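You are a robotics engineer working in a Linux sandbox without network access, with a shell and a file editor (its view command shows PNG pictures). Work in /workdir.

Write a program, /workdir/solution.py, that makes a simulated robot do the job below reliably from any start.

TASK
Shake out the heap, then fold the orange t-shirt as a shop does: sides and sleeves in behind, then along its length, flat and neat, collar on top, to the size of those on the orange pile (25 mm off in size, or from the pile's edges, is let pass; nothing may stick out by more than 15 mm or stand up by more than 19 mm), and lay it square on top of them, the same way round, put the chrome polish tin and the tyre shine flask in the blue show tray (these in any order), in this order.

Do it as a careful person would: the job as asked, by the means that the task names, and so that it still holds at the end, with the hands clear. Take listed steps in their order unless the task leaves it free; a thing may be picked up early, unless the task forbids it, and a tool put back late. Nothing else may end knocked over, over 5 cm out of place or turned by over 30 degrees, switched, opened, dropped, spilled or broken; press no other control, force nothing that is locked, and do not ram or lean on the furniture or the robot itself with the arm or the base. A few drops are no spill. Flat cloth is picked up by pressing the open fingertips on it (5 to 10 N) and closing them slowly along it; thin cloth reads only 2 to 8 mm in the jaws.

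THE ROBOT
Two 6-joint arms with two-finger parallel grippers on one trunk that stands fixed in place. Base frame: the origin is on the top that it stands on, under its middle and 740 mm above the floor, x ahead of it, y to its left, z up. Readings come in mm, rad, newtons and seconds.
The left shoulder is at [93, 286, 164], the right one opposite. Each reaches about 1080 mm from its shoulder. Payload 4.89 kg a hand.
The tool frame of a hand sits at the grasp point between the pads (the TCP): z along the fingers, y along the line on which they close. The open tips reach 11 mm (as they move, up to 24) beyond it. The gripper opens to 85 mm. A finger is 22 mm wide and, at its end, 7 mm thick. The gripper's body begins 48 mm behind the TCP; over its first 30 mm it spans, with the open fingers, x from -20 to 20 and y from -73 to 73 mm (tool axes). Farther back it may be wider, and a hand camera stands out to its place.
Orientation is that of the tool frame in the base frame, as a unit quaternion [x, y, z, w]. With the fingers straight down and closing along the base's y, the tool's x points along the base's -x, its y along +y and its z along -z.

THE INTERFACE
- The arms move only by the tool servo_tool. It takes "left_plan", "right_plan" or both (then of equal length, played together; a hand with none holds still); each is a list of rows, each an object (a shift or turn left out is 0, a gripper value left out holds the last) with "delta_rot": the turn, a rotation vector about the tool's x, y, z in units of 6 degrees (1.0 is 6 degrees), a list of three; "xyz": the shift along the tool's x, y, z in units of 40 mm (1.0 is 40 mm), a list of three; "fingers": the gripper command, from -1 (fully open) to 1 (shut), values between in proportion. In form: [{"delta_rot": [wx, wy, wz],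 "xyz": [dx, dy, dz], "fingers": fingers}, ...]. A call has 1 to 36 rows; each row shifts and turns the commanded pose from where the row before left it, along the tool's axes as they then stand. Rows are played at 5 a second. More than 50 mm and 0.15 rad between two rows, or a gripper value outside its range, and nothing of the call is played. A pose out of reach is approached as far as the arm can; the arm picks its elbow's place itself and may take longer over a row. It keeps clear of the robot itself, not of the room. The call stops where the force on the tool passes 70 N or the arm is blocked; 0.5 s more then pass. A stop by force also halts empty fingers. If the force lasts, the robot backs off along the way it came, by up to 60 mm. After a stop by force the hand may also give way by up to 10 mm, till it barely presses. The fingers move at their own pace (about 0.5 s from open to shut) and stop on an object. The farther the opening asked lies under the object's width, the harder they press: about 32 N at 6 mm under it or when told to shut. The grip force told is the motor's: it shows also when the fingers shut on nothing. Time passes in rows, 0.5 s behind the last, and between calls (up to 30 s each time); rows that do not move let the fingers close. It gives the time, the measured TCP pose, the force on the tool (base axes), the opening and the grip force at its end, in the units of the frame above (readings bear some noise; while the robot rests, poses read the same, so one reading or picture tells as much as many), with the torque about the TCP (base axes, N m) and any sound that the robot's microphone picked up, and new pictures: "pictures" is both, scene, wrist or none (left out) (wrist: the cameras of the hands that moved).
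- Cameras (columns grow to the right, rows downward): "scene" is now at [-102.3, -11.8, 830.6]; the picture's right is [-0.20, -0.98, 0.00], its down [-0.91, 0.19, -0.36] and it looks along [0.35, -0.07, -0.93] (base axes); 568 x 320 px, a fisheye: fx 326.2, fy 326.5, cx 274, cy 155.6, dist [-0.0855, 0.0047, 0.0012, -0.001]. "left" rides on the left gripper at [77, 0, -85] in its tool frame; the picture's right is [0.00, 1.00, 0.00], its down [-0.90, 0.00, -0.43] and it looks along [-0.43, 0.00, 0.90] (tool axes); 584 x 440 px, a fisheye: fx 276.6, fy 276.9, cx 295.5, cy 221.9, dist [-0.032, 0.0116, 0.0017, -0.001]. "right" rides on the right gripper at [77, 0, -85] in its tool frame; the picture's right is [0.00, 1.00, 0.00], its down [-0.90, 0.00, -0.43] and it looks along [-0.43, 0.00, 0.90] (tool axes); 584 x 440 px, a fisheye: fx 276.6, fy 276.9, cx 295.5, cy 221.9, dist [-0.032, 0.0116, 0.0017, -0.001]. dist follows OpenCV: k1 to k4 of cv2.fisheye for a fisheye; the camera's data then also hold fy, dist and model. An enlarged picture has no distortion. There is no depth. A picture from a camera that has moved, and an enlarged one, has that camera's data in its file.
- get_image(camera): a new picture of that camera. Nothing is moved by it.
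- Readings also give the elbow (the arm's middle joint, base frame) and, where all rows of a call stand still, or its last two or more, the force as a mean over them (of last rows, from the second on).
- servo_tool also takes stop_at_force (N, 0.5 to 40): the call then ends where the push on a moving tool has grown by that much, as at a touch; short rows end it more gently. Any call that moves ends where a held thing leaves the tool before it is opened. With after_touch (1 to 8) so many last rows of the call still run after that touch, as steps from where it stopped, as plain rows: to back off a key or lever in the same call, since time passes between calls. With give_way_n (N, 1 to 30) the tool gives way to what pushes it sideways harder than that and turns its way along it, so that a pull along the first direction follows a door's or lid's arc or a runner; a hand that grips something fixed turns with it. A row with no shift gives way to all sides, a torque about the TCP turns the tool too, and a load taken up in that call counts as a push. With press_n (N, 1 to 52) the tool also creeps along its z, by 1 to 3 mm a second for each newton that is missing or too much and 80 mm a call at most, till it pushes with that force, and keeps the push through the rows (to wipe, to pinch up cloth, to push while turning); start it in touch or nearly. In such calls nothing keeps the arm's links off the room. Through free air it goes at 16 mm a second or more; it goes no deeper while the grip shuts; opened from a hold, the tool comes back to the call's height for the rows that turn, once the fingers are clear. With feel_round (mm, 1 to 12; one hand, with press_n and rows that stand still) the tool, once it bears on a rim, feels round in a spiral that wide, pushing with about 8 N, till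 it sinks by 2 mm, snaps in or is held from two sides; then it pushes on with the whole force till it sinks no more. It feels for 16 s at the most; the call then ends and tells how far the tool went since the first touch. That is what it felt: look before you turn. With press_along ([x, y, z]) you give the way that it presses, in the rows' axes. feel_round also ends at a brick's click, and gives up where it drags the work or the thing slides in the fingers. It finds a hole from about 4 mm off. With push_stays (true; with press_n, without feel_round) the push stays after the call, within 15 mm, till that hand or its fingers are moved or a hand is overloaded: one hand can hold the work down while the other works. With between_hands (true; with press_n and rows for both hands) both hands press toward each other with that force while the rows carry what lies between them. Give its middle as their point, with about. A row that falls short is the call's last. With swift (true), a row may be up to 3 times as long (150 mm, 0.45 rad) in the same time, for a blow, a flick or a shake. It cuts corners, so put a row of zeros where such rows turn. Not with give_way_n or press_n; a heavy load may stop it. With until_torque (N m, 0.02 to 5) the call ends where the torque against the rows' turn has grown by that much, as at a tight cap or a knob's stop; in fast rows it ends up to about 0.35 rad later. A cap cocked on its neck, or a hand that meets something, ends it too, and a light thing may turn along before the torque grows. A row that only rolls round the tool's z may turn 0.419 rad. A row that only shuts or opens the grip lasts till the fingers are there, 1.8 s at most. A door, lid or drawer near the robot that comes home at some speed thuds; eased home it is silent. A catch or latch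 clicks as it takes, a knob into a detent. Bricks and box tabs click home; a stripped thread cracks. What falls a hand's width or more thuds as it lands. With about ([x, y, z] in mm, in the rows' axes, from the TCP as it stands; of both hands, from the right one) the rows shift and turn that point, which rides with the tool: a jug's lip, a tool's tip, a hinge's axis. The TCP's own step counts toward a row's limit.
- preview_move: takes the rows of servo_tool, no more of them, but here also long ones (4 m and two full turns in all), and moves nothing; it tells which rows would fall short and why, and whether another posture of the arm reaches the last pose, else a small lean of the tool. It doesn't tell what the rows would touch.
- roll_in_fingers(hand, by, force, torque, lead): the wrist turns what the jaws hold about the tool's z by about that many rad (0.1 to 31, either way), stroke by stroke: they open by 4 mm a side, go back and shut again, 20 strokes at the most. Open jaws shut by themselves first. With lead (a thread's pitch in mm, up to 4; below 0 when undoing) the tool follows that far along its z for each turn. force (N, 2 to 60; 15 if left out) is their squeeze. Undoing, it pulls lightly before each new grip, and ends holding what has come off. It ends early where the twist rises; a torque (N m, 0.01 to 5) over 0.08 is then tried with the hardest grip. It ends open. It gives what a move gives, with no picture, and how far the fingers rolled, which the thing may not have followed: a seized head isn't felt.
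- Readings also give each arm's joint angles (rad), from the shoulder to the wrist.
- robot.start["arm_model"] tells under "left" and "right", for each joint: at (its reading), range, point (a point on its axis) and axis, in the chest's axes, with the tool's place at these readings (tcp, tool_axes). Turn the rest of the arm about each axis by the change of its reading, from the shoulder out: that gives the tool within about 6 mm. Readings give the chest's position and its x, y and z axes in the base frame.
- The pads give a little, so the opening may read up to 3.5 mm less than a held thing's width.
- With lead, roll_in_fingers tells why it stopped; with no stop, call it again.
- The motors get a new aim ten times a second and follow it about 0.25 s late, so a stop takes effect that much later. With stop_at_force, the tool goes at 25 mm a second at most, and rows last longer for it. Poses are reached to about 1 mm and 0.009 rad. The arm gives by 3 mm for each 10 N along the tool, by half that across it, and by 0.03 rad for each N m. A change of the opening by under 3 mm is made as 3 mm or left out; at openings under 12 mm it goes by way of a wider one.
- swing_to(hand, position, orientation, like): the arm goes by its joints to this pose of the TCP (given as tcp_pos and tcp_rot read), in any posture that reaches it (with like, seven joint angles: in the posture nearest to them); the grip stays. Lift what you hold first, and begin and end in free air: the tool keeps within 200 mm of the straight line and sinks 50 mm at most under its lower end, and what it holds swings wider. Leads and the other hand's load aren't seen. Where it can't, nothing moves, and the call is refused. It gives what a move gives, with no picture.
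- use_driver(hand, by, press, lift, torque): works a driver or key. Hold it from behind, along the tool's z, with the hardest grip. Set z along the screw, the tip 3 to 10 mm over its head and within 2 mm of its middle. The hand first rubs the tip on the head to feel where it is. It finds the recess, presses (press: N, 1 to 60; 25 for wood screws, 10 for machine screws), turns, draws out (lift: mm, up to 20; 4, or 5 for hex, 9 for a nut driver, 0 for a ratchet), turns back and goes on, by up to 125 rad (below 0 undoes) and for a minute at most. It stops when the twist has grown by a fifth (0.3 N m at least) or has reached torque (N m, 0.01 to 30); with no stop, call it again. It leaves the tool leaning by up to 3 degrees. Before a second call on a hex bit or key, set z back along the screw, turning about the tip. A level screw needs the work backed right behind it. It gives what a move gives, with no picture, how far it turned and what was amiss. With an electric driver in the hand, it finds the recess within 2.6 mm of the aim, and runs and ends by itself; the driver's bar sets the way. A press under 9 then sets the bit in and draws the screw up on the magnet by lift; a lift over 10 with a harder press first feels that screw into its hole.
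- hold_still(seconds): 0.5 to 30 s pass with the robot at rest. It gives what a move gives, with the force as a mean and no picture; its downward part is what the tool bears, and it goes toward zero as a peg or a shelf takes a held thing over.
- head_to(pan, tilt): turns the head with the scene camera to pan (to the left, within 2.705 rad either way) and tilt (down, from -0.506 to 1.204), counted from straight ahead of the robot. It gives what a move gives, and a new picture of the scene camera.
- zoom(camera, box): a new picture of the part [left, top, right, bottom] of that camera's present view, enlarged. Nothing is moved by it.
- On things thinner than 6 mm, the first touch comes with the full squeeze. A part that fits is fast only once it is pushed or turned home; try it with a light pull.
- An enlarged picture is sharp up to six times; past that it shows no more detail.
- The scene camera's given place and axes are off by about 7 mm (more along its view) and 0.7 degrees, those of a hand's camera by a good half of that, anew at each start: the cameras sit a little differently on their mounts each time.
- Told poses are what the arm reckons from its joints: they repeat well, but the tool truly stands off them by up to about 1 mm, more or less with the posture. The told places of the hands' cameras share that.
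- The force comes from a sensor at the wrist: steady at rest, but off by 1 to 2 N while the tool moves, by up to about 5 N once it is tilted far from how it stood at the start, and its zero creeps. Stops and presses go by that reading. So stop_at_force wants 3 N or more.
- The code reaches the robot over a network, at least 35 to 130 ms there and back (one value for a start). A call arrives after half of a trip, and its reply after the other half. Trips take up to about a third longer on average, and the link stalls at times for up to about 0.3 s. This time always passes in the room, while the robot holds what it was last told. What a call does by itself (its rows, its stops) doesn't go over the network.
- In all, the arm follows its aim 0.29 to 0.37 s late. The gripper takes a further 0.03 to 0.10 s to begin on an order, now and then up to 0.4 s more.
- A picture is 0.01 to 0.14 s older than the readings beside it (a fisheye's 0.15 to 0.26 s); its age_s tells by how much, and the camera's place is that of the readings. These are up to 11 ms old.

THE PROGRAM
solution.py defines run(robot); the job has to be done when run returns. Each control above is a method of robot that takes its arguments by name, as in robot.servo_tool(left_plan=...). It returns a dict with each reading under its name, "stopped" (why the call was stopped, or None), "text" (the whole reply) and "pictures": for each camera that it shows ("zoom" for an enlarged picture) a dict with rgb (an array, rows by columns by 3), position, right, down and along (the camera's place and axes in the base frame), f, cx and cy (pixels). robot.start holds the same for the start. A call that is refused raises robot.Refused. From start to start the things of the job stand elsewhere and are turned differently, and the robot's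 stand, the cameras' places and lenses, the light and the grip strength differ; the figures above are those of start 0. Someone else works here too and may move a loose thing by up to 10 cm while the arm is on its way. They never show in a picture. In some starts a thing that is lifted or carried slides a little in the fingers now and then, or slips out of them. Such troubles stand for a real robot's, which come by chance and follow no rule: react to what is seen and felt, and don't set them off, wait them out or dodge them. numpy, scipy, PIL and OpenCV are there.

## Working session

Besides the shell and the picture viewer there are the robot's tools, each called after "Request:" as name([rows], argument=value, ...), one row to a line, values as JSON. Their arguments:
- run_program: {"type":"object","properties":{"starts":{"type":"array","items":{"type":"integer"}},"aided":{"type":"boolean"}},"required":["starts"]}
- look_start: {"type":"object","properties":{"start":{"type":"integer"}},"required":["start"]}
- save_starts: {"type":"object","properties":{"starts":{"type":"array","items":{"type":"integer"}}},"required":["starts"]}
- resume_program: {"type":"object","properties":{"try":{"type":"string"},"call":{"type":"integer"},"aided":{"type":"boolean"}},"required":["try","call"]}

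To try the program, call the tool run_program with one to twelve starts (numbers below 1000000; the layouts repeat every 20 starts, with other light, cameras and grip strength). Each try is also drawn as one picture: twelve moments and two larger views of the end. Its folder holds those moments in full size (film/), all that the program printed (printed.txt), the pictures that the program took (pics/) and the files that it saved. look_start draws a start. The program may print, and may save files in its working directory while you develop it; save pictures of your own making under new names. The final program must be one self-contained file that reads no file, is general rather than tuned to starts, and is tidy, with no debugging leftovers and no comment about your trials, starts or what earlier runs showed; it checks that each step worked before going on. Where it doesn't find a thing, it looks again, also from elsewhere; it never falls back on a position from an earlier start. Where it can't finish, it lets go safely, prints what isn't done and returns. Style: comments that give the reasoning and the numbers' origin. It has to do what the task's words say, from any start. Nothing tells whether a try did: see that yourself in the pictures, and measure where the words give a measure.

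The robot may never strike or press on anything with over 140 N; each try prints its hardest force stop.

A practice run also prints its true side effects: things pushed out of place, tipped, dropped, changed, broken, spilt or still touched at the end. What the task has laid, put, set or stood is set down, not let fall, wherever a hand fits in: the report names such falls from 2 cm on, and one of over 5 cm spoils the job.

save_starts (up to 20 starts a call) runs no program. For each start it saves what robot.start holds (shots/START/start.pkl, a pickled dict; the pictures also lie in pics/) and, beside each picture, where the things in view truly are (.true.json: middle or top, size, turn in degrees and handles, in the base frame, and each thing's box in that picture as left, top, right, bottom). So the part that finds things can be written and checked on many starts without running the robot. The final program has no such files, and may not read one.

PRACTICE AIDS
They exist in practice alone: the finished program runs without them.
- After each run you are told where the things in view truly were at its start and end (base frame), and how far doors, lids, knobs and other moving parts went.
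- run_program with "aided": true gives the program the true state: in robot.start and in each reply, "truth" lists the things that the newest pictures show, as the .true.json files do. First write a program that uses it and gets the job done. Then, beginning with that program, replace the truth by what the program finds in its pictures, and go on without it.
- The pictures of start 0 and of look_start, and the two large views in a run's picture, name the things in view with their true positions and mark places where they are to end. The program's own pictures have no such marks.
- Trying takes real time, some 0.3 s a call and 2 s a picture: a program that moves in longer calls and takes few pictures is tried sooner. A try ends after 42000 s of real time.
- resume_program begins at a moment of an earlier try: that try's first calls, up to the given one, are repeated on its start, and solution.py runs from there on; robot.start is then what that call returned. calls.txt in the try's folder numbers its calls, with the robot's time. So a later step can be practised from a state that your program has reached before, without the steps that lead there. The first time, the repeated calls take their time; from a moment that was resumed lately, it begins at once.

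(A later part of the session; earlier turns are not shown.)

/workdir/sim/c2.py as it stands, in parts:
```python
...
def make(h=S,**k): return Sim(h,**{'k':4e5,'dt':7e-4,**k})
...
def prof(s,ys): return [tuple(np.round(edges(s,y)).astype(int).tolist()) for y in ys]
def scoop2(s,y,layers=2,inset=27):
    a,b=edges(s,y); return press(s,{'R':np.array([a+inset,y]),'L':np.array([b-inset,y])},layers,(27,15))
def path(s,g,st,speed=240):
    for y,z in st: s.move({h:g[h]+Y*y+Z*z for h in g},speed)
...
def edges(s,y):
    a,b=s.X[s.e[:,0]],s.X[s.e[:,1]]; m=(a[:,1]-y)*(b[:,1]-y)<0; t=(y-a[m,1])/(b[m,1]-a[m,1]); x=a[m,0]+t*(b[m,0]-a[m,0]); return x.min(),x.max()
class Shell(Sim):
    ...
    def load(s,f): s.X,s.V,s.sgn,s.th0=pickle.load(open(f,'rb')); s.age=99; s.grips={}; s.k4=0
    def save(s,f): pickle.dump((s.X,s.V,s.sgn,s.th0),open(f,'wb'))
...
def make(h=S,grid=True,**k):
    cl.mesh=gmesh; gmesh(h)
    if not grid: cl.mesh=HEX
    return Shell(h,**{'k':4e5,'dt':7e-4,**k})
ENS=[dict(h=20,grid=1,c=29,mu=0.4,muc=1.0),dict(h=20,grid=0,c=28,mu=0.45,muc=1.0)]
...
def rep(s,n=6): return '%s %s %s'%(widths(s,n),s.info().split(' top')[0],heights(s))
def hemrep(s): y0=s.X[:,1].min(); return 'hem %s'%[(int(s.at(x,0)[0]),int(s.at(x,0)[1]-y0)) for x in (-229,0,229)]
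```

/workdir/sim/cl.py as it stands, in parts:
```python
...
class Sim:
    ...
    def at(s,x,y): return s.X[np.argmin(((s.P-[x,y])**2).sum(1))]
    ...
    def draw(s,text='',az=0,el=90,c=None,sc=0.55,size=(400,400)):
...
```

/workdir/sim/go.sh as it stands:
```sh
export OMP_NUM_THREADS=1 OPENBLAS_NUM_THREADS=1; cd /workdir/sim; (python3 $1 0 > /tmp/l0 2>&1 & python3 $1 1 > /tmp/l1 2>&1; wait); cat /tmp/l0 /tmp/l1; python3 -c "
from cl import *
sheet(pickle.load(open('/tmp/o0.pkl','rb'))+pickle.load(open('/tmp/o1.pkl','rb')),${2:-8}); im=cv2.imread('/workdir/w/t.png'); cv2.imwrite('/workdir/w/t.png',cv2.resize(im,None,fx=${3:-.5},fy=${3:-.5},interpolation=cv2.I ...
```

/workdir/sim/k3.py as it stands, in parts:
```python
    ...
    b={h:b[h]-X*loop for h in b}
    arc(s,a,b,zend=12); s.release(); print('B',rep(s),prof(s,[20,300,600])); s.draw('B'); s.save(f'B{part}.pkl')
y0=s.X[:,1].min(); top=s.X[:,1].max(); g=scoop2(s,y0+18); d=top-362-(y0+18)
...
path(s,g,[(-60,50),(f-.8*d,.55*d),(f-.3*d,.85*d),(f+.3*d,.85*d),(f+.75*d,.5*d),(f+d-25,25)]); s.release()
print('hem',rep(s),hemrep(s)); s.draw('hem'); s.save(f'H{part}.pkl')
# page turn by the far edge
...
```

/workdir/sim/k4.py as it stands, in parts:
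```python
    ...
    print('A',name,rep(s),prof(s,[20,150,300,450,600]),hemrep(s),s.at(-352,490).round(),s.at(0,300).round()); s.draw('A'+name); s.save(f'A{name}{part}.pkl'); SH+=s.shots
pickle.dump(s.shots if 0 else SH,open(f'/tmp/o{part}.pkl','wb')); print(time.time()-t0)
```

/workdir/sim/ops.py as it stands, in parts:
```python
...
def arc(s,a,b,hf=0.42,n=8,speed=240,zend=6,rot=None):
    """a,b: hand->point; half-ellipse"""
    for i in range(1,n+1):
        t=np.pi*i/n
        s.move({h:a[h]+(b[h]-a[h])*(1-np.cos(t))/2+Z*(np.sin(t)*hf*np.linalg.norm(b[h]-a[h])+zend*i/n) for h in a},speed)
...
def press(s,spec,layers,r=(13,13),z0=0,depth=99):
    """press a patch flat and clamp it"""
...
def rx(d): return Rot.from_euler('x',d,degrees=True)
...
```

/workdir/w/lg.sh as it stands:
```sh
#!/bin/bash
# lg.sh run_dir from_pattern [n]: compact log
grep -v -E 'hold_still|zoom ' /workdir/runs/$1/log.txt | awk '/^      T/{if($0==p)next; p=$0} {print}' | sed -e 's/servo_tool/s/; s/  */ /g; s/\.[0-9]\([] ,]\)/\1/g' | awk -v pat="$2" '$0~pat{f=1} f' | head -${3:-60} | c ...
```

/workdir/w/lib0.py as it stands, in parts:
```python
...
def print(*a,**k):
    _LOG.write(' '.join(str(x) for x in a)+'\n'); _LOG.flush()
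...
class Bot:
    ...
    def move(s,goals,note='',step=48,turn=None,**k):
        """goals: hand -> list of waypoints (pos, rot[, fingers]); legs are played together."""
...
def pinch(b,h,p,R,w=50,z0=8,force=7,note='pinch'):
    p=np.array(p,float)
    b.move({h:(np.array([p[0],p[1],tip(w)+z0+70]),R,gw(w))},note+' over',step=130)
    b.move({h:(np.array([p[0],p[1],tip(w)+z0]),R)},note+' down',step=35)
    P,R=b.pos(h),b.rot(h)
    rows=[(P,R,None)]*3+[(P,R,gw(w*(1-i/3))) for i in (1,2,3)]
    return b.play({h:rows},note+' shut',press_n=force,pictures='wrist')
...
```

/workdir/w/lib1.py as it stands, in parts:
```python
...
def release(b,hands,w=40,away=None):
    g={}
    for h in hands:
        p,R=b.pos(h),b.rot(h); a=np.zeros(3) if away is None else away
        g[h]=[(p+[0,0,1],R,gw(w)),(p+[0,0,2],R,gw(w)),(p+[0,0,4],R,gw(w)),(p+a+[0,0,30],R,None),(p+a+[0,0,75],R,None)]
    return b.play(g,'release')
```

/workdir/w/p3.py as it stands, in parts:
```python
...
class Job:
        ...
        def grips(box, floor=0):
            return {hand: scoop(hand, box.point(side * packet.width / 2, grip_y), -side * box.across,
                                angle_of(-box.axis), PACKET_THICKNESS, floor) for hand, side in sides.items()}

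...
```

View /workdir/w/t.png

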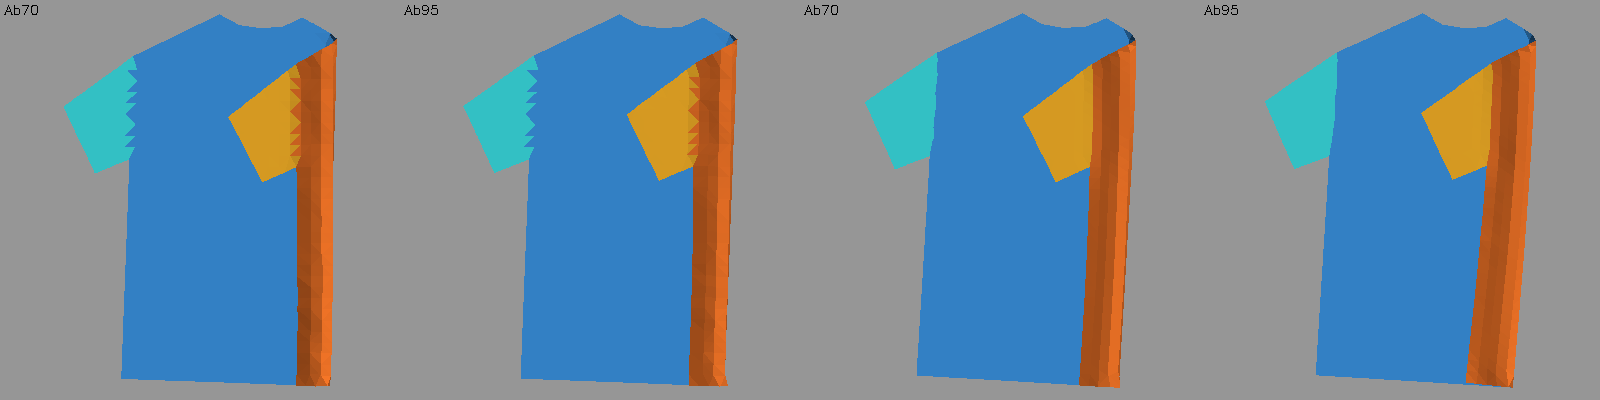

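```bash
cd /workdir; cat >> sim/c2.py <<'E'
def align(s,side=1,ys=None):
    y0,y1=s.X[:,1].min(),s.X[:,1].max(); ys=np.linspace(y0+50,y1-70,7); p=np.polyfit(ys,[edges(s,y)[side] for y in ys],1)
    r=Rot.from_euler('z',np.arctan(p[0])); s.X=r.apply(s.X); s.X[:,1]-=s.X[:,1].min(); s.X[:,0]-=np.mean([edges(s,y)[side] for y in ys-y0]); s.age=99
def pin(s,spec,layers,r): return press(s,spec,layers,r)
def rz(d): return Rot.from_euler('z',d,degrees=True)
E
cat > sim/k5.py <<'E'
from c2 import *
import sys
part=int(sys.argv[1]); t0=time.time(); s=make(**ENS[part])
for hf,short in ((0.42,0),(0.3,0)):
    s.load(f'Ab70{part}.pkl'); align(s)
    W=282
    tip=s.at(352,490)[:2]+[18,-4]; hm=s.at(229,0)[:2]+[20,14]; s.pinch({'L':(tip,0),'R':(hm,0)},40); a={h:s.grips[h]['p'].copy() for h in 'LR'}
    b={h:np.array([-2*W-a[h][0]-14,a[h][1],a[h][2]]) for h in a}
    arc(s,a,b,hf=hf,zend=12); s.release(); print('B',hf,rep(s),prof(s,[20,150,300,450,600]),hemrep(s)); s.draw('B')
    if hf==0.42: s.save(f'B{part}.pkl')
for mode in ('v','u'):
    s.load(f'B{part}.pkl'); top=s.X[:,1].max(); y0=min(s.at(100,0)[1],s.at(-100,0)[1]); xa,xb=edges(s,40)
    if mode=='v': g=press(s,{'R':np.array([xa+40,y0+20]),'L':np.array([xb-40,y0+20])},2,(12,20))
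    else: g=scoop2(s,y0+18)
    d=top-362-(y0+18); drag=290; f=d-drag
    path(s,g,[(-60,50),(f-.8*d,.55*d),(f-.3*d,.85*d),(f+.3*d,.85*d),(f+.75*d,.5*d),(f+d-25,25)]); s.release()
    print('hem',mode,rep(s),hemrep(s),'top moved',round(top-s.X[:,1].max()),'gap',round(s.X[:,1].max()-s.at(0,0)[1])); s.draw('hem'+mode); s.save(f'H{mode}{part}.pkl')
for mode in ('two','one'):
    s.load(f'Hv{part}.pkl'); lo,hi=s.X.min(0),s.X.max(0); c=(lo+hi)/2; c[2]=0
    spec={'R':c[:2]+[0,-130],'L':c[:2]+[0,70]} if mode=='two' else {'L':c[:2]+[0,-15]}
    g=press(s,spec,3,(42,11))
    for k in range(1,7):
        r=rz(-15*k); s.move({h:c+r.apply(g[h]-c) for h in g},200,rot=r)
    s.release(); s.X=rz(90).apply(s.X-c)+c; print('rot',mode,rep(s),hemrep(s)); s.draw('rot'+mode); s.save(f'T{mode}{part}.pkl')
pickle.dump(s.shots,open(f'/tmp/o{part}.pkl','wb')); print(time.time()-t0)
E
bash sim/go.sh k5.py 6 .8
```

```text
B 0.42 [263, 265, 266, 264, 261, 259] 268x670 h50/90/max 8/25/29 [(-264, -1), (-265, 1), (-265, 1), (-263, -1), (-263, -3)] hem [(-61, 0), (-142, 2), (-162, 5)]
B 0.3 [263, 267, 266, 264, 266, 268] 272x670 h50/90/max 8/25/29 [(-264, -1), (-267, 0), (-266, 0), (-266, -1), (-271, -3)] hem [(-62, 0), (-141, 2), (-163, 8)]
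hem v [279, 279, 280, 280, 287, 293] 294x336 h50/90/max 20/35/44 hem [(-55, 318), (-137, 317), (-165, 321)] top moved 290 gap 20
hem u [280, 280, 280, 279, 280, 284] 286x348 h50/90/max 19/38/46 hem [(-55, 310), (-136, 310), (-164, 315)] top moved 295 gap 38
rot two [280, 280, 281, 280, 288, 294] 295x341 h50/90/max 19/35/42 hem [(-47, 317), (-126, 319), (-157, 326)]
rot one [257, 281, 282, 283, 290, 292] 321x351 h50/90/max 19/35/42 hem [(-67, 330), (-144, 324), (-177, 328)]
29.640486240386963
B 0.42 [271, 271, 270, 270, 270, 268] 275x669 h50/90/max 8/25/31 [(-272, -1), (-271, 0), (-270, 1), (-269, 1), (-268, 0)] hem [(-70, 0), (-129, 1), (-191, 2)]
B 0.3 [271, 272, 271, 272, 273, 271] 275x669 h50/90/max 8/25/31 [(-272, -1), (-272, 0), (-271, 1), (-271, 2), (-270, 1)] hem [(-71, 0), (-129, 1), (-191, 2)]
hem v [276, 276, 276, 279, 285, 289] 293x335 h50/90/max 20/37/43 hem [(-89, 318), (-125, 316), (-188, 320)] top moved 286 gap 19
hem u [291, 290, 288, 285, 283, 281] 296x335 h50/90/max 19/39/45 hem [(-65, 319), (-131, 317), (-194, 320)] top moved 288 gap 18
rot two [274, 277, 277, 281, 287, 291] 295x339 h50/90/max 20/36/42 hem [(-85, 319), (-117, 319), (-179, 324)]
rot one [217, 278, 280, 284, 290, 273] 318x353 h50/90/max 20/36/42 hem [(-108, 330), (-138, 327), (-201, 325)]
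33.01994252204895
```

View /workdir/w/t.png

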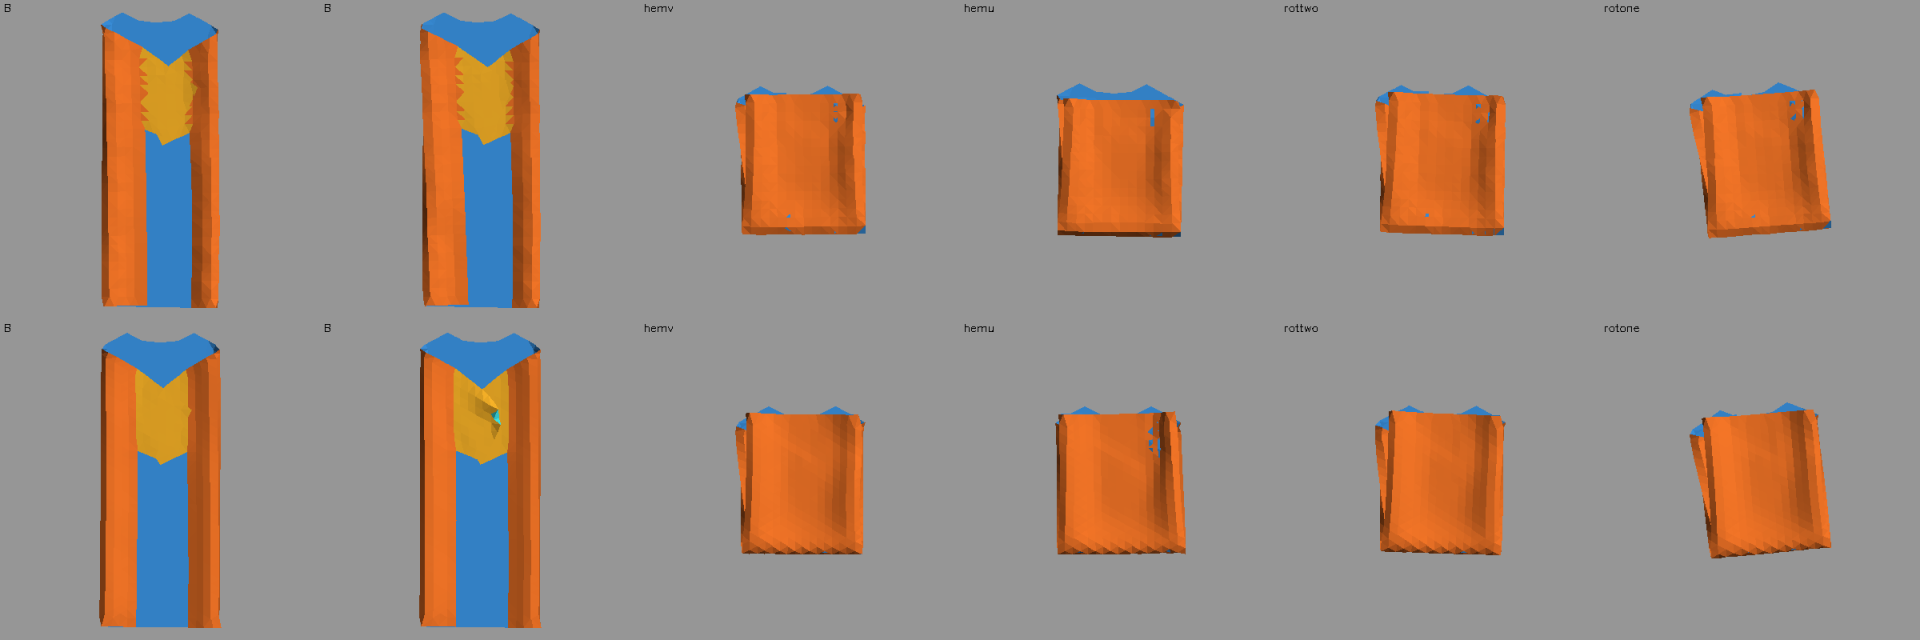

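```bash
cd /workdir; cat > sim/k6.py <<'E'
from c2 import *
import sys
part=int(sys.argv[1]); t0=time.time(); s=make(**ENS[part])
s.load(f'B{part}.pkl'); top=s.X[:,1].max(); y0=s.at(0,0)[1]; xa,xb=edges(s,40)
g=press(s,{'R':np.array([xa+40,y0+20]),'L':np.array([xb-40,y0+20])},2,(12,20)); print(top,y0,g)
d=top-368-(y0+20); drag=290; f=d-drag
for y,z in [(-60,50),(f-.8*d,.55*d),(f-.3*d,.85*d),(f+.3*d,.85*d),(f+.75*d,.5*d),(f+d-25,25)]:
    path(s,g,[(y,z)]); print(round(y),round(z),'top',s.X[:,1].max().round(),'hem',s.at(0,0).round(),'min',s.X[:,1].min().round(),s.at(0,645).round()); s.draw('',az=90,el=3,c=(0,200,100))
s.release(); print('top',s.X[:,1].max().round(),'hem',s.at(0,0).round(),'min',s.X[:,1].min().round(),rep(s)); s.draw('',az=90,el=3,c=(0,200,100))
pickle.dump(s.shots,open(f'/tmp/o{part}.pkl','wb')); print(time.time()-t0)
E
bash sim/go.sh k6.py 7 .7
```

```text
670.5902402692209 2.677738579603709 {'R': array([-224.85480163,   22.67773858,    1.5       ]), 'L': array([-41.4357803 ,  22.67773858,   1.5       ])}
-60 50 top 614.0 hem [-142.  -58.   37.] min -60.0 [-142.  591.    2.]
-234 154 top 398.0 hem [-142. -236.  148.] min -238.0 [-145.  376.    2.]
-94 238 top 381.0 hem [-142.  -94.  243.] min -97.0 [-145.  359.    2.]
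74 238 top 381.0 hem [-142.   73.  242.] min -1.0 [-145.  359.    2.]
200 140 top 382.0 hem [-142.  200.  146.] min 34.0 [-145.  359.    2.]
245 25 top 382.0 hem [-142.  247.   27.] min 37.0 [-146.  359.    2.]
top 382.0 hem [-135.  351.    5.] min 38.0 [279, 279, 280, 280, 286, 292] 293x343 h50/90/max 19/36/43
7.186521768569946
668.9961099851809 1.3678738425047652 {'R': array([-232.05616444,   21.36787384,    1.5       ]), 'L': array([-40.89864735,  21.36787384,   1.5       ])}
-60 50 top 614.0 hem [-129.  -58.   36.] min -61.0 [-134.  591.    2.]
-234 154 top 399.0 hem [-129. -236.  150.] min -239.0 [-135.  377.    2.]
-94 238 top 383.0 hem [-129.  -96.  242.] min -99.0 [-135.  360.    2.]
74 238 top 383.0 hem [-129.   72.  245.] min 1.0 [-135.  360.    2.]
199 140 top 383.0 hem [-128.  199.  151.] min 36.0 [-135.  360.    2.]
244 25 top 383.0 hem [-129.  246.   37.] min 39.0 [-135.  360.    2.]
top 383.0 hem [-130.  354.    5.] min 40.0 [275, 277, 277, 281, 287, 291] 294x342 h50/90/max 19/39/44
7.882630348205566
```

View /workdir/w/t.png

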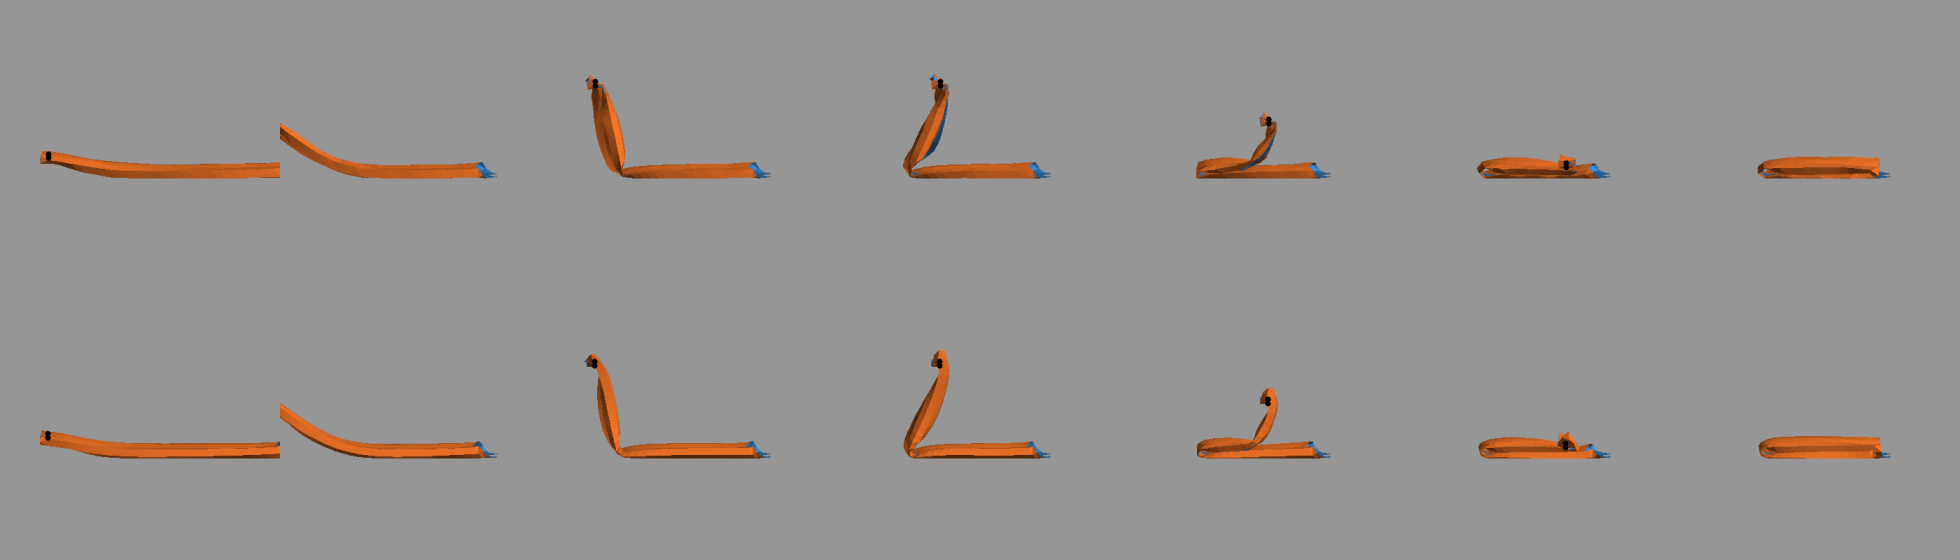

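```bash
cd /workdir; cat > sim/k7.py <<'E'
from c2 import *
import sys
part=int(sys.argv[1]); t0=time.time(); s=make(**ENS[part])
def hemfold(name,st,drag=290):
    s.load(f'B{part}.pkl'); top=s.X[:,1].max(); y0=s.at(0,0)[1]; xa,xb=edges(s,40)
    g=press(s,{'R':np.array([xa+40,y0+20]),'L':np.array([xb-40,y0+20])},2,(12,20))
    for i,(y,z) in enumerate(st):
        s.move({h:g[h]+Y*y+Z*z for h in g},rot=rx(-90))
    s.release(); print(name,'drag',round(top-s.X[:,1].max()),'gap',round(s.X[:,1].max()-s.at(0,0)[1]),'hem',s.at(0,0)[1].round(),rep(s)); s.draw(name)
hemfold('a',[(-50,60),(-220,170),(-90,255),(70,255),(190,160),(245,45)]); s.save(f'H{part}.pkl')
hemfold('b',[(-50,60),(-220,170),(-90,225),(70,225),(190,140),(245,45)])
hemfold('c',[(-50,60),(-230,130),(-120,180),(70,180),(190,120),(245,45)])
def frame(th,be,sg):
    # pitch th about x (collar end up and over), no edge bend in the model
    return rx(th)
for nose,over in ((45,0),(20,0),(45,25)):
    s.load(f'H{part}.pkl'); y0,y1=s.X[:,1].min(),s.X[:,1].max(); hemy=s.at(0,0)[1]; yg=hemy-22
    g=scoop2(s,yg,4); t=yg-y0; 
    st=[(-20,110,25),(-90,t+30,50),(-130,t+70,90)]
    for y,z,th in st: s.move({h:g[h]+Y*y+Z*z for h in g},rot=rx(th))
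    E=-420  # final place of the grips
    st=[(E+t-25,t+65,180-nose),(E+t-25,t-10,180-nose),(E+90,90,180-nose),(E-over,25,180-nose),(E,3,180)]
    for i,(y,z,th) in enumerate(st):
        s.move({h:g[h]+Y*y+Z*z for h in g},rot=rx(th))
        if i==3: s.draw('',az=90,el=3)
    s.release(); print('flip',nose,over,rep(s),'grip to collar',round(y1-yg),'->',round(yg+E-s.X[:,1].min()),hemrep(s)); s.draw('flip')
pickle.dump(s.shots,open(f'/tmp/o{part}.pkl','wb')); print(time.time()-t0)
E
bash sim/go.sh k7.py 9 .55
```

```text
a drag 295 gap 57 hem 319.0 [280, 278, 279, 282, 284, 280] 289x356 h50/90/max 18/37/49
b drag 293 gap 71 hem 307.0 [279, 278, 279, 280, 281, 280] 288x365 h50/90/max 18/38/50
c drag 280 gap 94 hem 296.0 [279, 278, 280, 281, 283, 279] 286x375 h50/90/max 17/38/51
flip 45 0 [210, 299, 295, 291, 286, 284] 301x344 h50/90/max 25/42/51 grip to collar 79 -> 84 hem [(-57, 45), (-141, 32), (-165, 36)]
flip 20 0 [211, 291, 293, 292, 288, 284] 293x343 h50/90/max 21/33/39 grip to collar 79 -> 83 hem [(-51, 44), (-140, 30), (-159, 35)]
flip 45 25 [223, 302, 296, 291, 286, 282] 304x346 h50/90/max 22/37/46 grip to collar 79 -> 70 hem [(-48, 31), (-146, 37), (-177, 38)]
43.6782329082489
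a drag 293 gap 59 hem 318.0 [291, 290, 288, 285, 283, 278] 291x356 h50/90/max 18/39/46
b drag 290 gap 73 hem 307.0 [290, 289, 287, 285, 282, 277] 290x364 h50/90/max 17/39/46
c drag 277 gap 90 hem 302.0 [291, 289, 286, 283, 282, 277] 291x372 h50/90/max 17/39/45
flip 45 0 [224, 290, 293, 293, 293, 293] 303x354 h50/90/max 18/35/39 grip to collar 81 -> 78 hem [(-71, 50), (-134, 48), (-197, 50)]
flip 20 0 [220, 298, 300, 298, 296, 293] 301x354 h50/90/max 17/34/40 grip to collar 81 -> 80 hem [(-60, 50), (-133, 52), (-192, 54)]
flip 45 25 [223, 293, 292, 293, 292, 292] 301x354 h50/90/max 18/37/43 grip to collar 81 -> 79 hem [(-67, 51), (-133, 50), (-192, 52)]
48.475284576416016
```

View /workdir/w/t.png

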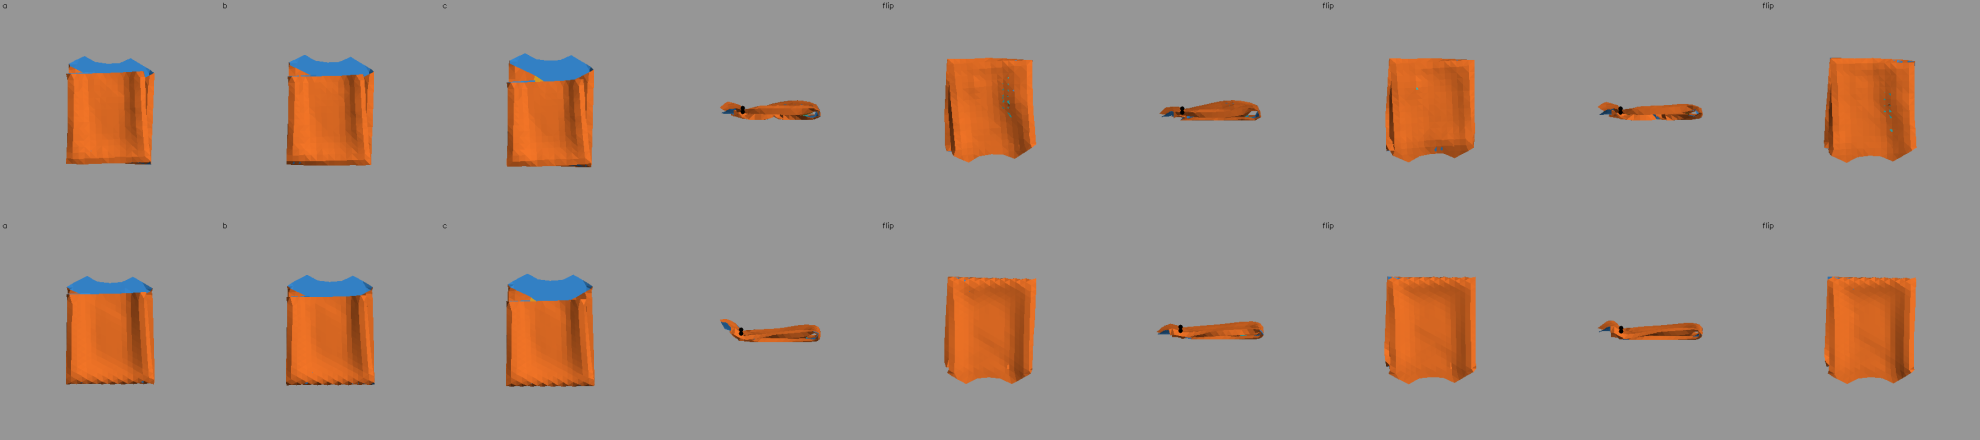

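```bash
cd /workdir; for n in 1 7 6; do bash w/lg.sh 010_start$n '== fold_sides' 14 | grep -v ' T '; done; bash w/lg.sh 010_start6 'find_tin, 52' 40; bash w/lg.sh 010_start16 'find_tin, 52' 40; bash w/lg.sh 010_start1 '== shake_out' 32
```

```text
== fold_sides ([638. 146], [ 653 -463]) min 31.7
 39 s 6 wall 4 t=79 | L [639 147 57] y-89 l0 w39 g0 F[ 0 0 -0] | R [ 656 -464 57. ] y-7 l4 w40 g0 F[ 0 -0 -0] 
 40 s 2 wall 17 t=80 | L [639 146 2] y-90 l0 w40 g0 F[0 0 3] | R [ 656 -463 3] y-7 l5 w40 g0 F[0 0 0] 
 41 s 5 wall 278 t=87 | L [638 146 2] y-89 l0 w8 g2 F[ 0 -0 6] | R [ 656 -463 2] y-7 l5 w6 g1 F[0 1 3] 
== strip_site (628.2225131596268) min 36.7
 -> strip_site ([ 620. -501.], [0. 1.])
 42 s 20 wall 300 t=92 | L [295 128 288] y-90 l24 w3 g17 F[ 1 -0 -0] | R [ 294 -498 289] y-7 l0 w3 g22 F[ 0 1 -0] 
 44 s 15 wall 218 t=96 | L [619 127 54] y-89 l0 w40 g0 F[ 0 -0. 0] | R [ 619 -501 53] y-7 l0 w40 g0 F[ 0 0 -0] 
== find_shirt () min 45.5
== fold_sides ([686 127. ], [ 637 -469]) min 39.6
 39 s 6 wall 2 t=88 | L [685 127 57] y-89 l0 w40 g0 F[-0 -0 0] | R [ 635 -469 53] y89 l0 w40 g0 F[0 0 0. ] 
 40 s 2 wall 17 t=89 | L [687 127 2] y-89 l0 w40 g0 F[-1 0 4] | R [ 637 -470 3] y89 l0 w40 g0 F[-0 0 3] 
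 41 s 7 wall 115 t=92 | L [686 127 4. ] y-89 l0 w3 g37 F[-0 0 0] | R [ 637 -469 4] y89 l0 w4 g37 F[ 0 -0. -0] 
== strip_site (616.62535943751) min 41.9
 -> strip_site ([ 664 -493. ], [0. 1.])
 42 s 19 wall 199 t=98 | L [339 123. 289] y-90 l24 w3 g36 F[ 0 0 -0] | R [ 340. -492. 290.] y90 l0 w3 g36 F[ 0 0 -0] 
 44 s 15 wall 145 t=102 | L [665 124 55] y-89 l0 w40 g0 F[-0 0 -0] | R [ 662 -495 52] y89 l6 w40 g0 F[-0 0 -0] 
== find_shirt () min 47.7
== fold_sides ([658 142], [ 671 -456. ]) min 27.3
 39 s 7 wall 3 t=71 | L [655 143 54] y-89 l0 w39 g0 F[ 0 -0 -0] | R [ 673 -458 51] y-7 l8 w40 g0 F[-0 -0 0] 
 40 s 2 wall 17 t=72 | L [657 142 2] y-89 l0 w39 g0 F[ 0 -1 2] | R [ 677 -456 3] y-6 l9 w40 g0 F[-0 -0 2] 
 41 s 7 wall 141 t=76 | L [658 142 4] y-89 l0 w2 g43 F[-0 -0 0. ] | R [ 677. -456 5] y-7 l8 w3 g44 F[-0 -0 -0] 
== strip_site (616.2321812070378) min 30.0
 -> strip_site ([ 642. -491], [0. 1.])
 42 s 20 wall 208 t=82 | L [317 123 289] y-89 l23 w2 g44 F[-0 -1 -1] | R [ 317 -488 290] y-7 l0 w3 g44 F[ 0. 0 -0] 
 44 s 16 wall 148 t=86 | L [641 124 55] y-90 l0 w39 g0 F[-0 -0 -0] | R [ 641 -490 54] y-6 l2 w40 g0 F[ 0 -0 -0] 
== find_shirt () min 36.0
== put_in_tray (find_tin, 52, 22, 38, -1) min 69.5
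== locate (find_tray, [ 183 -241], 260) min 69.5
106 s 3 wall 1 t=186 | R [ 238 -187 258] y45 l0 w85 g0 F[-0 -0 -0] 
109 s 3 wall 1 t=188 | R [260. -59 259] y45 l0 w85 g0 F[ 0 -0 0] 
 -> locate Box([ 205 -113] -26.6deg 130x171)
== locate (find_tin, [ 183 -241], 170) min 69.6
112 s 3 wall 1 t=190 | R [ 236 -187. 168] y44 l0 w85 g0 F[0 0 0] 
115 s 3 wall 2 t=194 | R [275 -29 169] y45 l0 w85 g0 F[ 0 -0 -0] 
118 s 2 wall 2 t=197 | R [280 -17 169] y44 l0 w85 g0 F[ 0 -0 -0] 
 -> locate Box([223 -76] 0.0deg 52x52)
121 s 7 wall 4 t=202 | L [ 500 -131 620] y0 l0 w85 g0 F[ 0 0 -0] | R [ 59. -479 389] y44 l0 w85 g0 F[ 0 -0 0] 
shift [4 0 0. ] edges -496 321 things_end 297 lane 554 Box([954 -10] 0.0deg 286x372)
 truth polish board Box([ 152 -381] -4.0deg 100x170) max u 209
 truth tyre shine flask Box([224 -77] -27.0deg 44x30) max u 251
 truth chrome polish tin Box([ 149 -426] -4.0deg 52x52) max u 177
 truth folded orange t-shirt Box([874 -17] 14.0deg 286x372) max u 1058
 truth white washing tub Box([ 953 -361] 2.0deg 290x220) max u 1103
 truth blue show tray Box([ 206 -110] -27.0deg 130x170) max u 303
== put_in_tray (find_tin, 52, 22, 38, -1) min 64.0
== locate (find_tray, [ 146 -228], 260) min 64.0
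112 s 3 wall 1 t=184 | R [ 199 -174 258] y45 l0 w85 g0 F[ 0 -0. -0] 
115 s 2 wall 1 t=186 | R [215 -75 259] y45 l0 w85 g0 F[ 0 0 -0] 
 -> locate Box([ 161 -132] 37.6deg 134x173)
== locate (find_tin, [ 146 -228], 170) min 64.1
118 s 3 wall 1 t=189 | R [ 200 -173 169] y45 l0 w85 g0 F[1 0 0] 
121 s 3 wall 2 t=192 | R [198 -4 169] y45 l0 w85 g0 F[ 1. 0 -0] 
124 s 2 wall 2 t=196 | R [191 -57 169] y45 l0 w85 g0 F[0 0 0] 
127 s 2 wall 2 t=199 | R [183 -42 170] y45 l0 w85 g0 F[ 1. 0 -0] 
 -> locate Box([ 137 -102] 0.0deg 52x52)
130 s 7 wall 3 t=203 | L [ 499 -129 620] y0 l0 w84 g0 F[-1 0 0] | R [ 59. -478 390] y45 l0 w85 g0 F[0 0 0] 
shift [-5 -0 0. ] edges -495 319 things_end 261 lane 485 Box([865 -13] 4.1deg 286x372)
 truth folded orange t-shirt Box([866 -3] 4.0deg 286x372) max u 1022
 truth polish board Box([ 110 -342] 86.0deg 100x170) max u 199
 truth tyre shine flask Box([ 138 -103] 38.0deg 44x30) max u 165
 truth chrome polish tin Box([ 65 -339] 86.0deg 52x52) max u 93
 truth white washing tub Box([ 926 -363] 2.0deg 290x220) max u 1075
 truth blue show tray Box([ 163 -129] 37.0deg 130x170) max u 266
== shake_out (Blob(Box([ 594 -253] -84.1deg 229x254) area 43794 fill 0.75)) min 0.4
 15 s 5 wall 2 t=17 | L [ 476 -174 58. ] y-22 l0 w70 g0 F[-0 0 0] 
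 16 s 2 wall 26 t=19 | L [ 476 -174 1] y-22 l0 w70 g0 F[ 0 -0. 1. ] 
 T [[595, -138, 4], [622, -243, 2], [474, -154, 12], [662, -163, 1]] [571, -342, 5] 0.12 144.0
 17 s 5 wall 285 t=25 | L [ 477 -175 1] y-22 l0 w6 g9 F[ 0 -0 5] 
 T [[595, -138, 4], [622, -243, 2], [467, -169, 15], [662, -163, 1]] [571, -342, 5] 0.11 144.0
 18 s 31 wall 313 t=33 | L [560 67 313] y-89 l0 w6 g8 F[-0 -0 -1] | R [ 464 -351. 238] y77 l0 w85 g0 F[-0 0. 0] 
 T [[368, -472, 3], [499, -216, 16], [563, 76, 327], [496, -314, 1]] [559, 13, 18] 0.23 343.0
 21 s 3 wall 81 t=37 | R [ 383 -456 55] y77 l0 w60 g0 F[0. 0 0] 
 T [[368, -472, 3], [499, -216, 16], [562, 77, 327], [496, -314, 1]] [558, 13, 18] 0.23 343.0
 22 s 2 wall 39 t=38 | R [ 384 -456 1] y77 l0 w60 g0 F[ 0 -0 1] 
 T [[368, -472, 3], [500, -217, 16], [562, 77, 327], [496, -314, 1]] [559, 13, 18] 0.23 343.0
 23 s 5 wall 111 t=40 | R [ 384 -456 1. ] y77 l0 w3 g21 F[0 0 3] 
 T [[380, -470, 1], [499, -216, 16], [562, 77, 327], [496, -314, 1]] [559, 13, 18] 0.22 343.0
== lay_diagonal (735) min 15.5
 24 s 13 wall 133 t=44 | L [805 167 519] y-145 l0 w6 g7 F[-0 0 -0] | R [114 -80 516] y34 l0 w3 g21 F[1 0 0] 
 T [[102, -86, 516], [392, 27, 201], [814, 170, 533], [354, 45, 68]] [681, 124, 235] 0.15 550.0
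 T [[103, -87, 516], [397, 9, 202], [814, 170, 534], [364, 16, 68]] [682, 123, 235] 0.15 550.0
 26 s 21 wall 206 t=49 | L [ 644 -219 71] y-145 l0 w40 g0 F[ 1. -0 -0] | R [ 397 -449 60] y35 l0 w40 g0 F[ 0 -0 -0] 
 T [[392, -462, 7], [436, -123, 2], [621, -253, 38], [361, 16, 1]] [707, 18, 22] 0 57.0
== find_shirt () min 21.3
 27 s 10 wall 21 t=53 | L [ 499 -132 619] y0 l0 w84 g0 F[ 0 -0 0] | R [ 61 -481. 390] y45 l0 w85 g0 F[ 0 -0. 0] 
 -> find_shirt Blob(Box([ 527 -177] 12.9deg 468x508) area 135956 fill 0.57)
print None collar None chosen lay_flat
== lay_flat ([493 53], [ 404. -450]) min 21.7
 31 s 5 wall 2 t=57 | L [491 57 58] y-52 l6 w44 g0 F[0 0 0] | R [ 404. -449 57] y90 l0 w45 g0 F[ 0 -0 0] 
 32 s 2 wall 19 t=58 | L [492. 56 3] y-52 l6 w45 g0 F[0 0 3] | R [ 403 -450 1] y89 l0 w45 g0 F[-0 0 0] 
 T [[391, -465, 5], [436, -123, 2], [621, -253, 38], [363, 16, 1]] [707, 18, 22] 0 57.0
 33 s 5 wall 120 t=61 | L [492 55 2] y-52 l5 w3 g21 F[ 0 -0 6. ] | R [ 403 -451 0] y89 l0 w4 g16 F[1 0 3] 
 T [[403, -470, 5], [436, -122, 2], [623, -252, 37], [379, 25, 1]] [695, 23, 25] 0.39 57.0
 34 s 30 wall 447 t=73 | L [285 75 53] y-52 l18 w39 g0 F[ 0 0 -0] | R [ 316. -475 54. ] y90 l0 w40 g0 F[ 0 -0. -0] 
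 T [[284, -490, 10], [737, -474, 2], [725, 53, 1], [337, 60, 1]] [490, 169, 2] 0.87 51.0
```

```bash
cd /workdir && ls && ls w sim runs | head -150 && wc -l w/*.py
```

```text
pics
runs
shots
sim
solution.py
start0
w
runs:
003_start1
004_start0
004_start1
004_start10
004_start13
004_start16
004_start17
004_start18
004_start2
004_start3
004_start5
004_start6
004_start9
005_start1
005_start18
005_start2
005_start5
005_start6
005_start9
006_start0
006_start1
006_start2
006_start3
006_start6
007_start1
007_start13
007_start2
007_start5
007_start6
007_start9
008_start0
008_start11
008_start17
008_start18
008_start3
008_start7
009_start0
009_start1
009_start11
009_start17
009_start3
009_start6
010_start0
010_start1
010_start16
010_start17
010_start6
010_start7

sim:
A0.pkl
A1.pkl
Ab700.pkl
Ab701.pkl
Ab950.pkl
Ab951.pkl
B0.pkl
B1.pkl
H0.pkl
H1.pkl
Hu0.pkl
Hu1.pkl
Hv0.pkl
Hv1.pkl
Tone0.pkl
Tone1.pkl
Ttwo0.pkl
Ttwo1.pkl
c2.py
cl.py
dstrip17.pkl
dstrip22.pkl
go.sh
hemover17.pkl
hemover22.pkl
k1.py
k2.py
k3.py
k4.py
k5.py
k6.py
k7.py
ops.py
pack0_110.pkl
pack0_140.pkl
pack0_170.pkl
pack17_280.pkl
pack17_420.pkl
pack1_110.pkl
pack1_140.pkl
pack1_170.pkl
pack24_280.pkl
pack24_420.pkl
roll17_130.pkl
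roll17_200.pkl
roll24_130.pkl
roll24_200.pkl
sh.py
sh17.pkl
sh22.pkl
sh24.pkl
shop17_590.pkl
shop17_680.pkl
shop24_590.pkl
shop24_680.pkl
strip.pkl
strip0.pkl
strip1.pkl
strip17.pkl
strip24.pkl
t1.py
t2.py
t3.py
t4.py
t5.py
t6.py
t7.py
t8.py
topover17.pkl
topover22.pkl

w:
dry.py
e1.py
e2.py
e3.py
e4.py
geo.py
hx.py
layouts.pkl
lg.sh
lib0.py
lib1.py
m0.png
m1.png
p1.py
p2.py
p3.py
p3_009.py
r1.py
r2.py
rv.py
show.py
t.png
t1.png
t6.png
tv.py
tv2.py
v10.py
    43 w/dry.py
    11 w/e1.py
    66 w/e2.py
    48 w/e3.py
    81 w/e4.py
    43 w/geo.py
    62 w/hx.py
   131 w/lib0.py
   119 w/lib1.py
   242 w/p1.py
   247 w/p2.py
   471 w/p3.py
   463 w/p3_009.py
    37 w/r1.py
    52 w/r2.py
    42 w/rv.py
    11 w/show.py
    33 w/tv.py
    30 w/tv2.py
     5 w/v10.py
     3 w/v9.py
  2240 total
```

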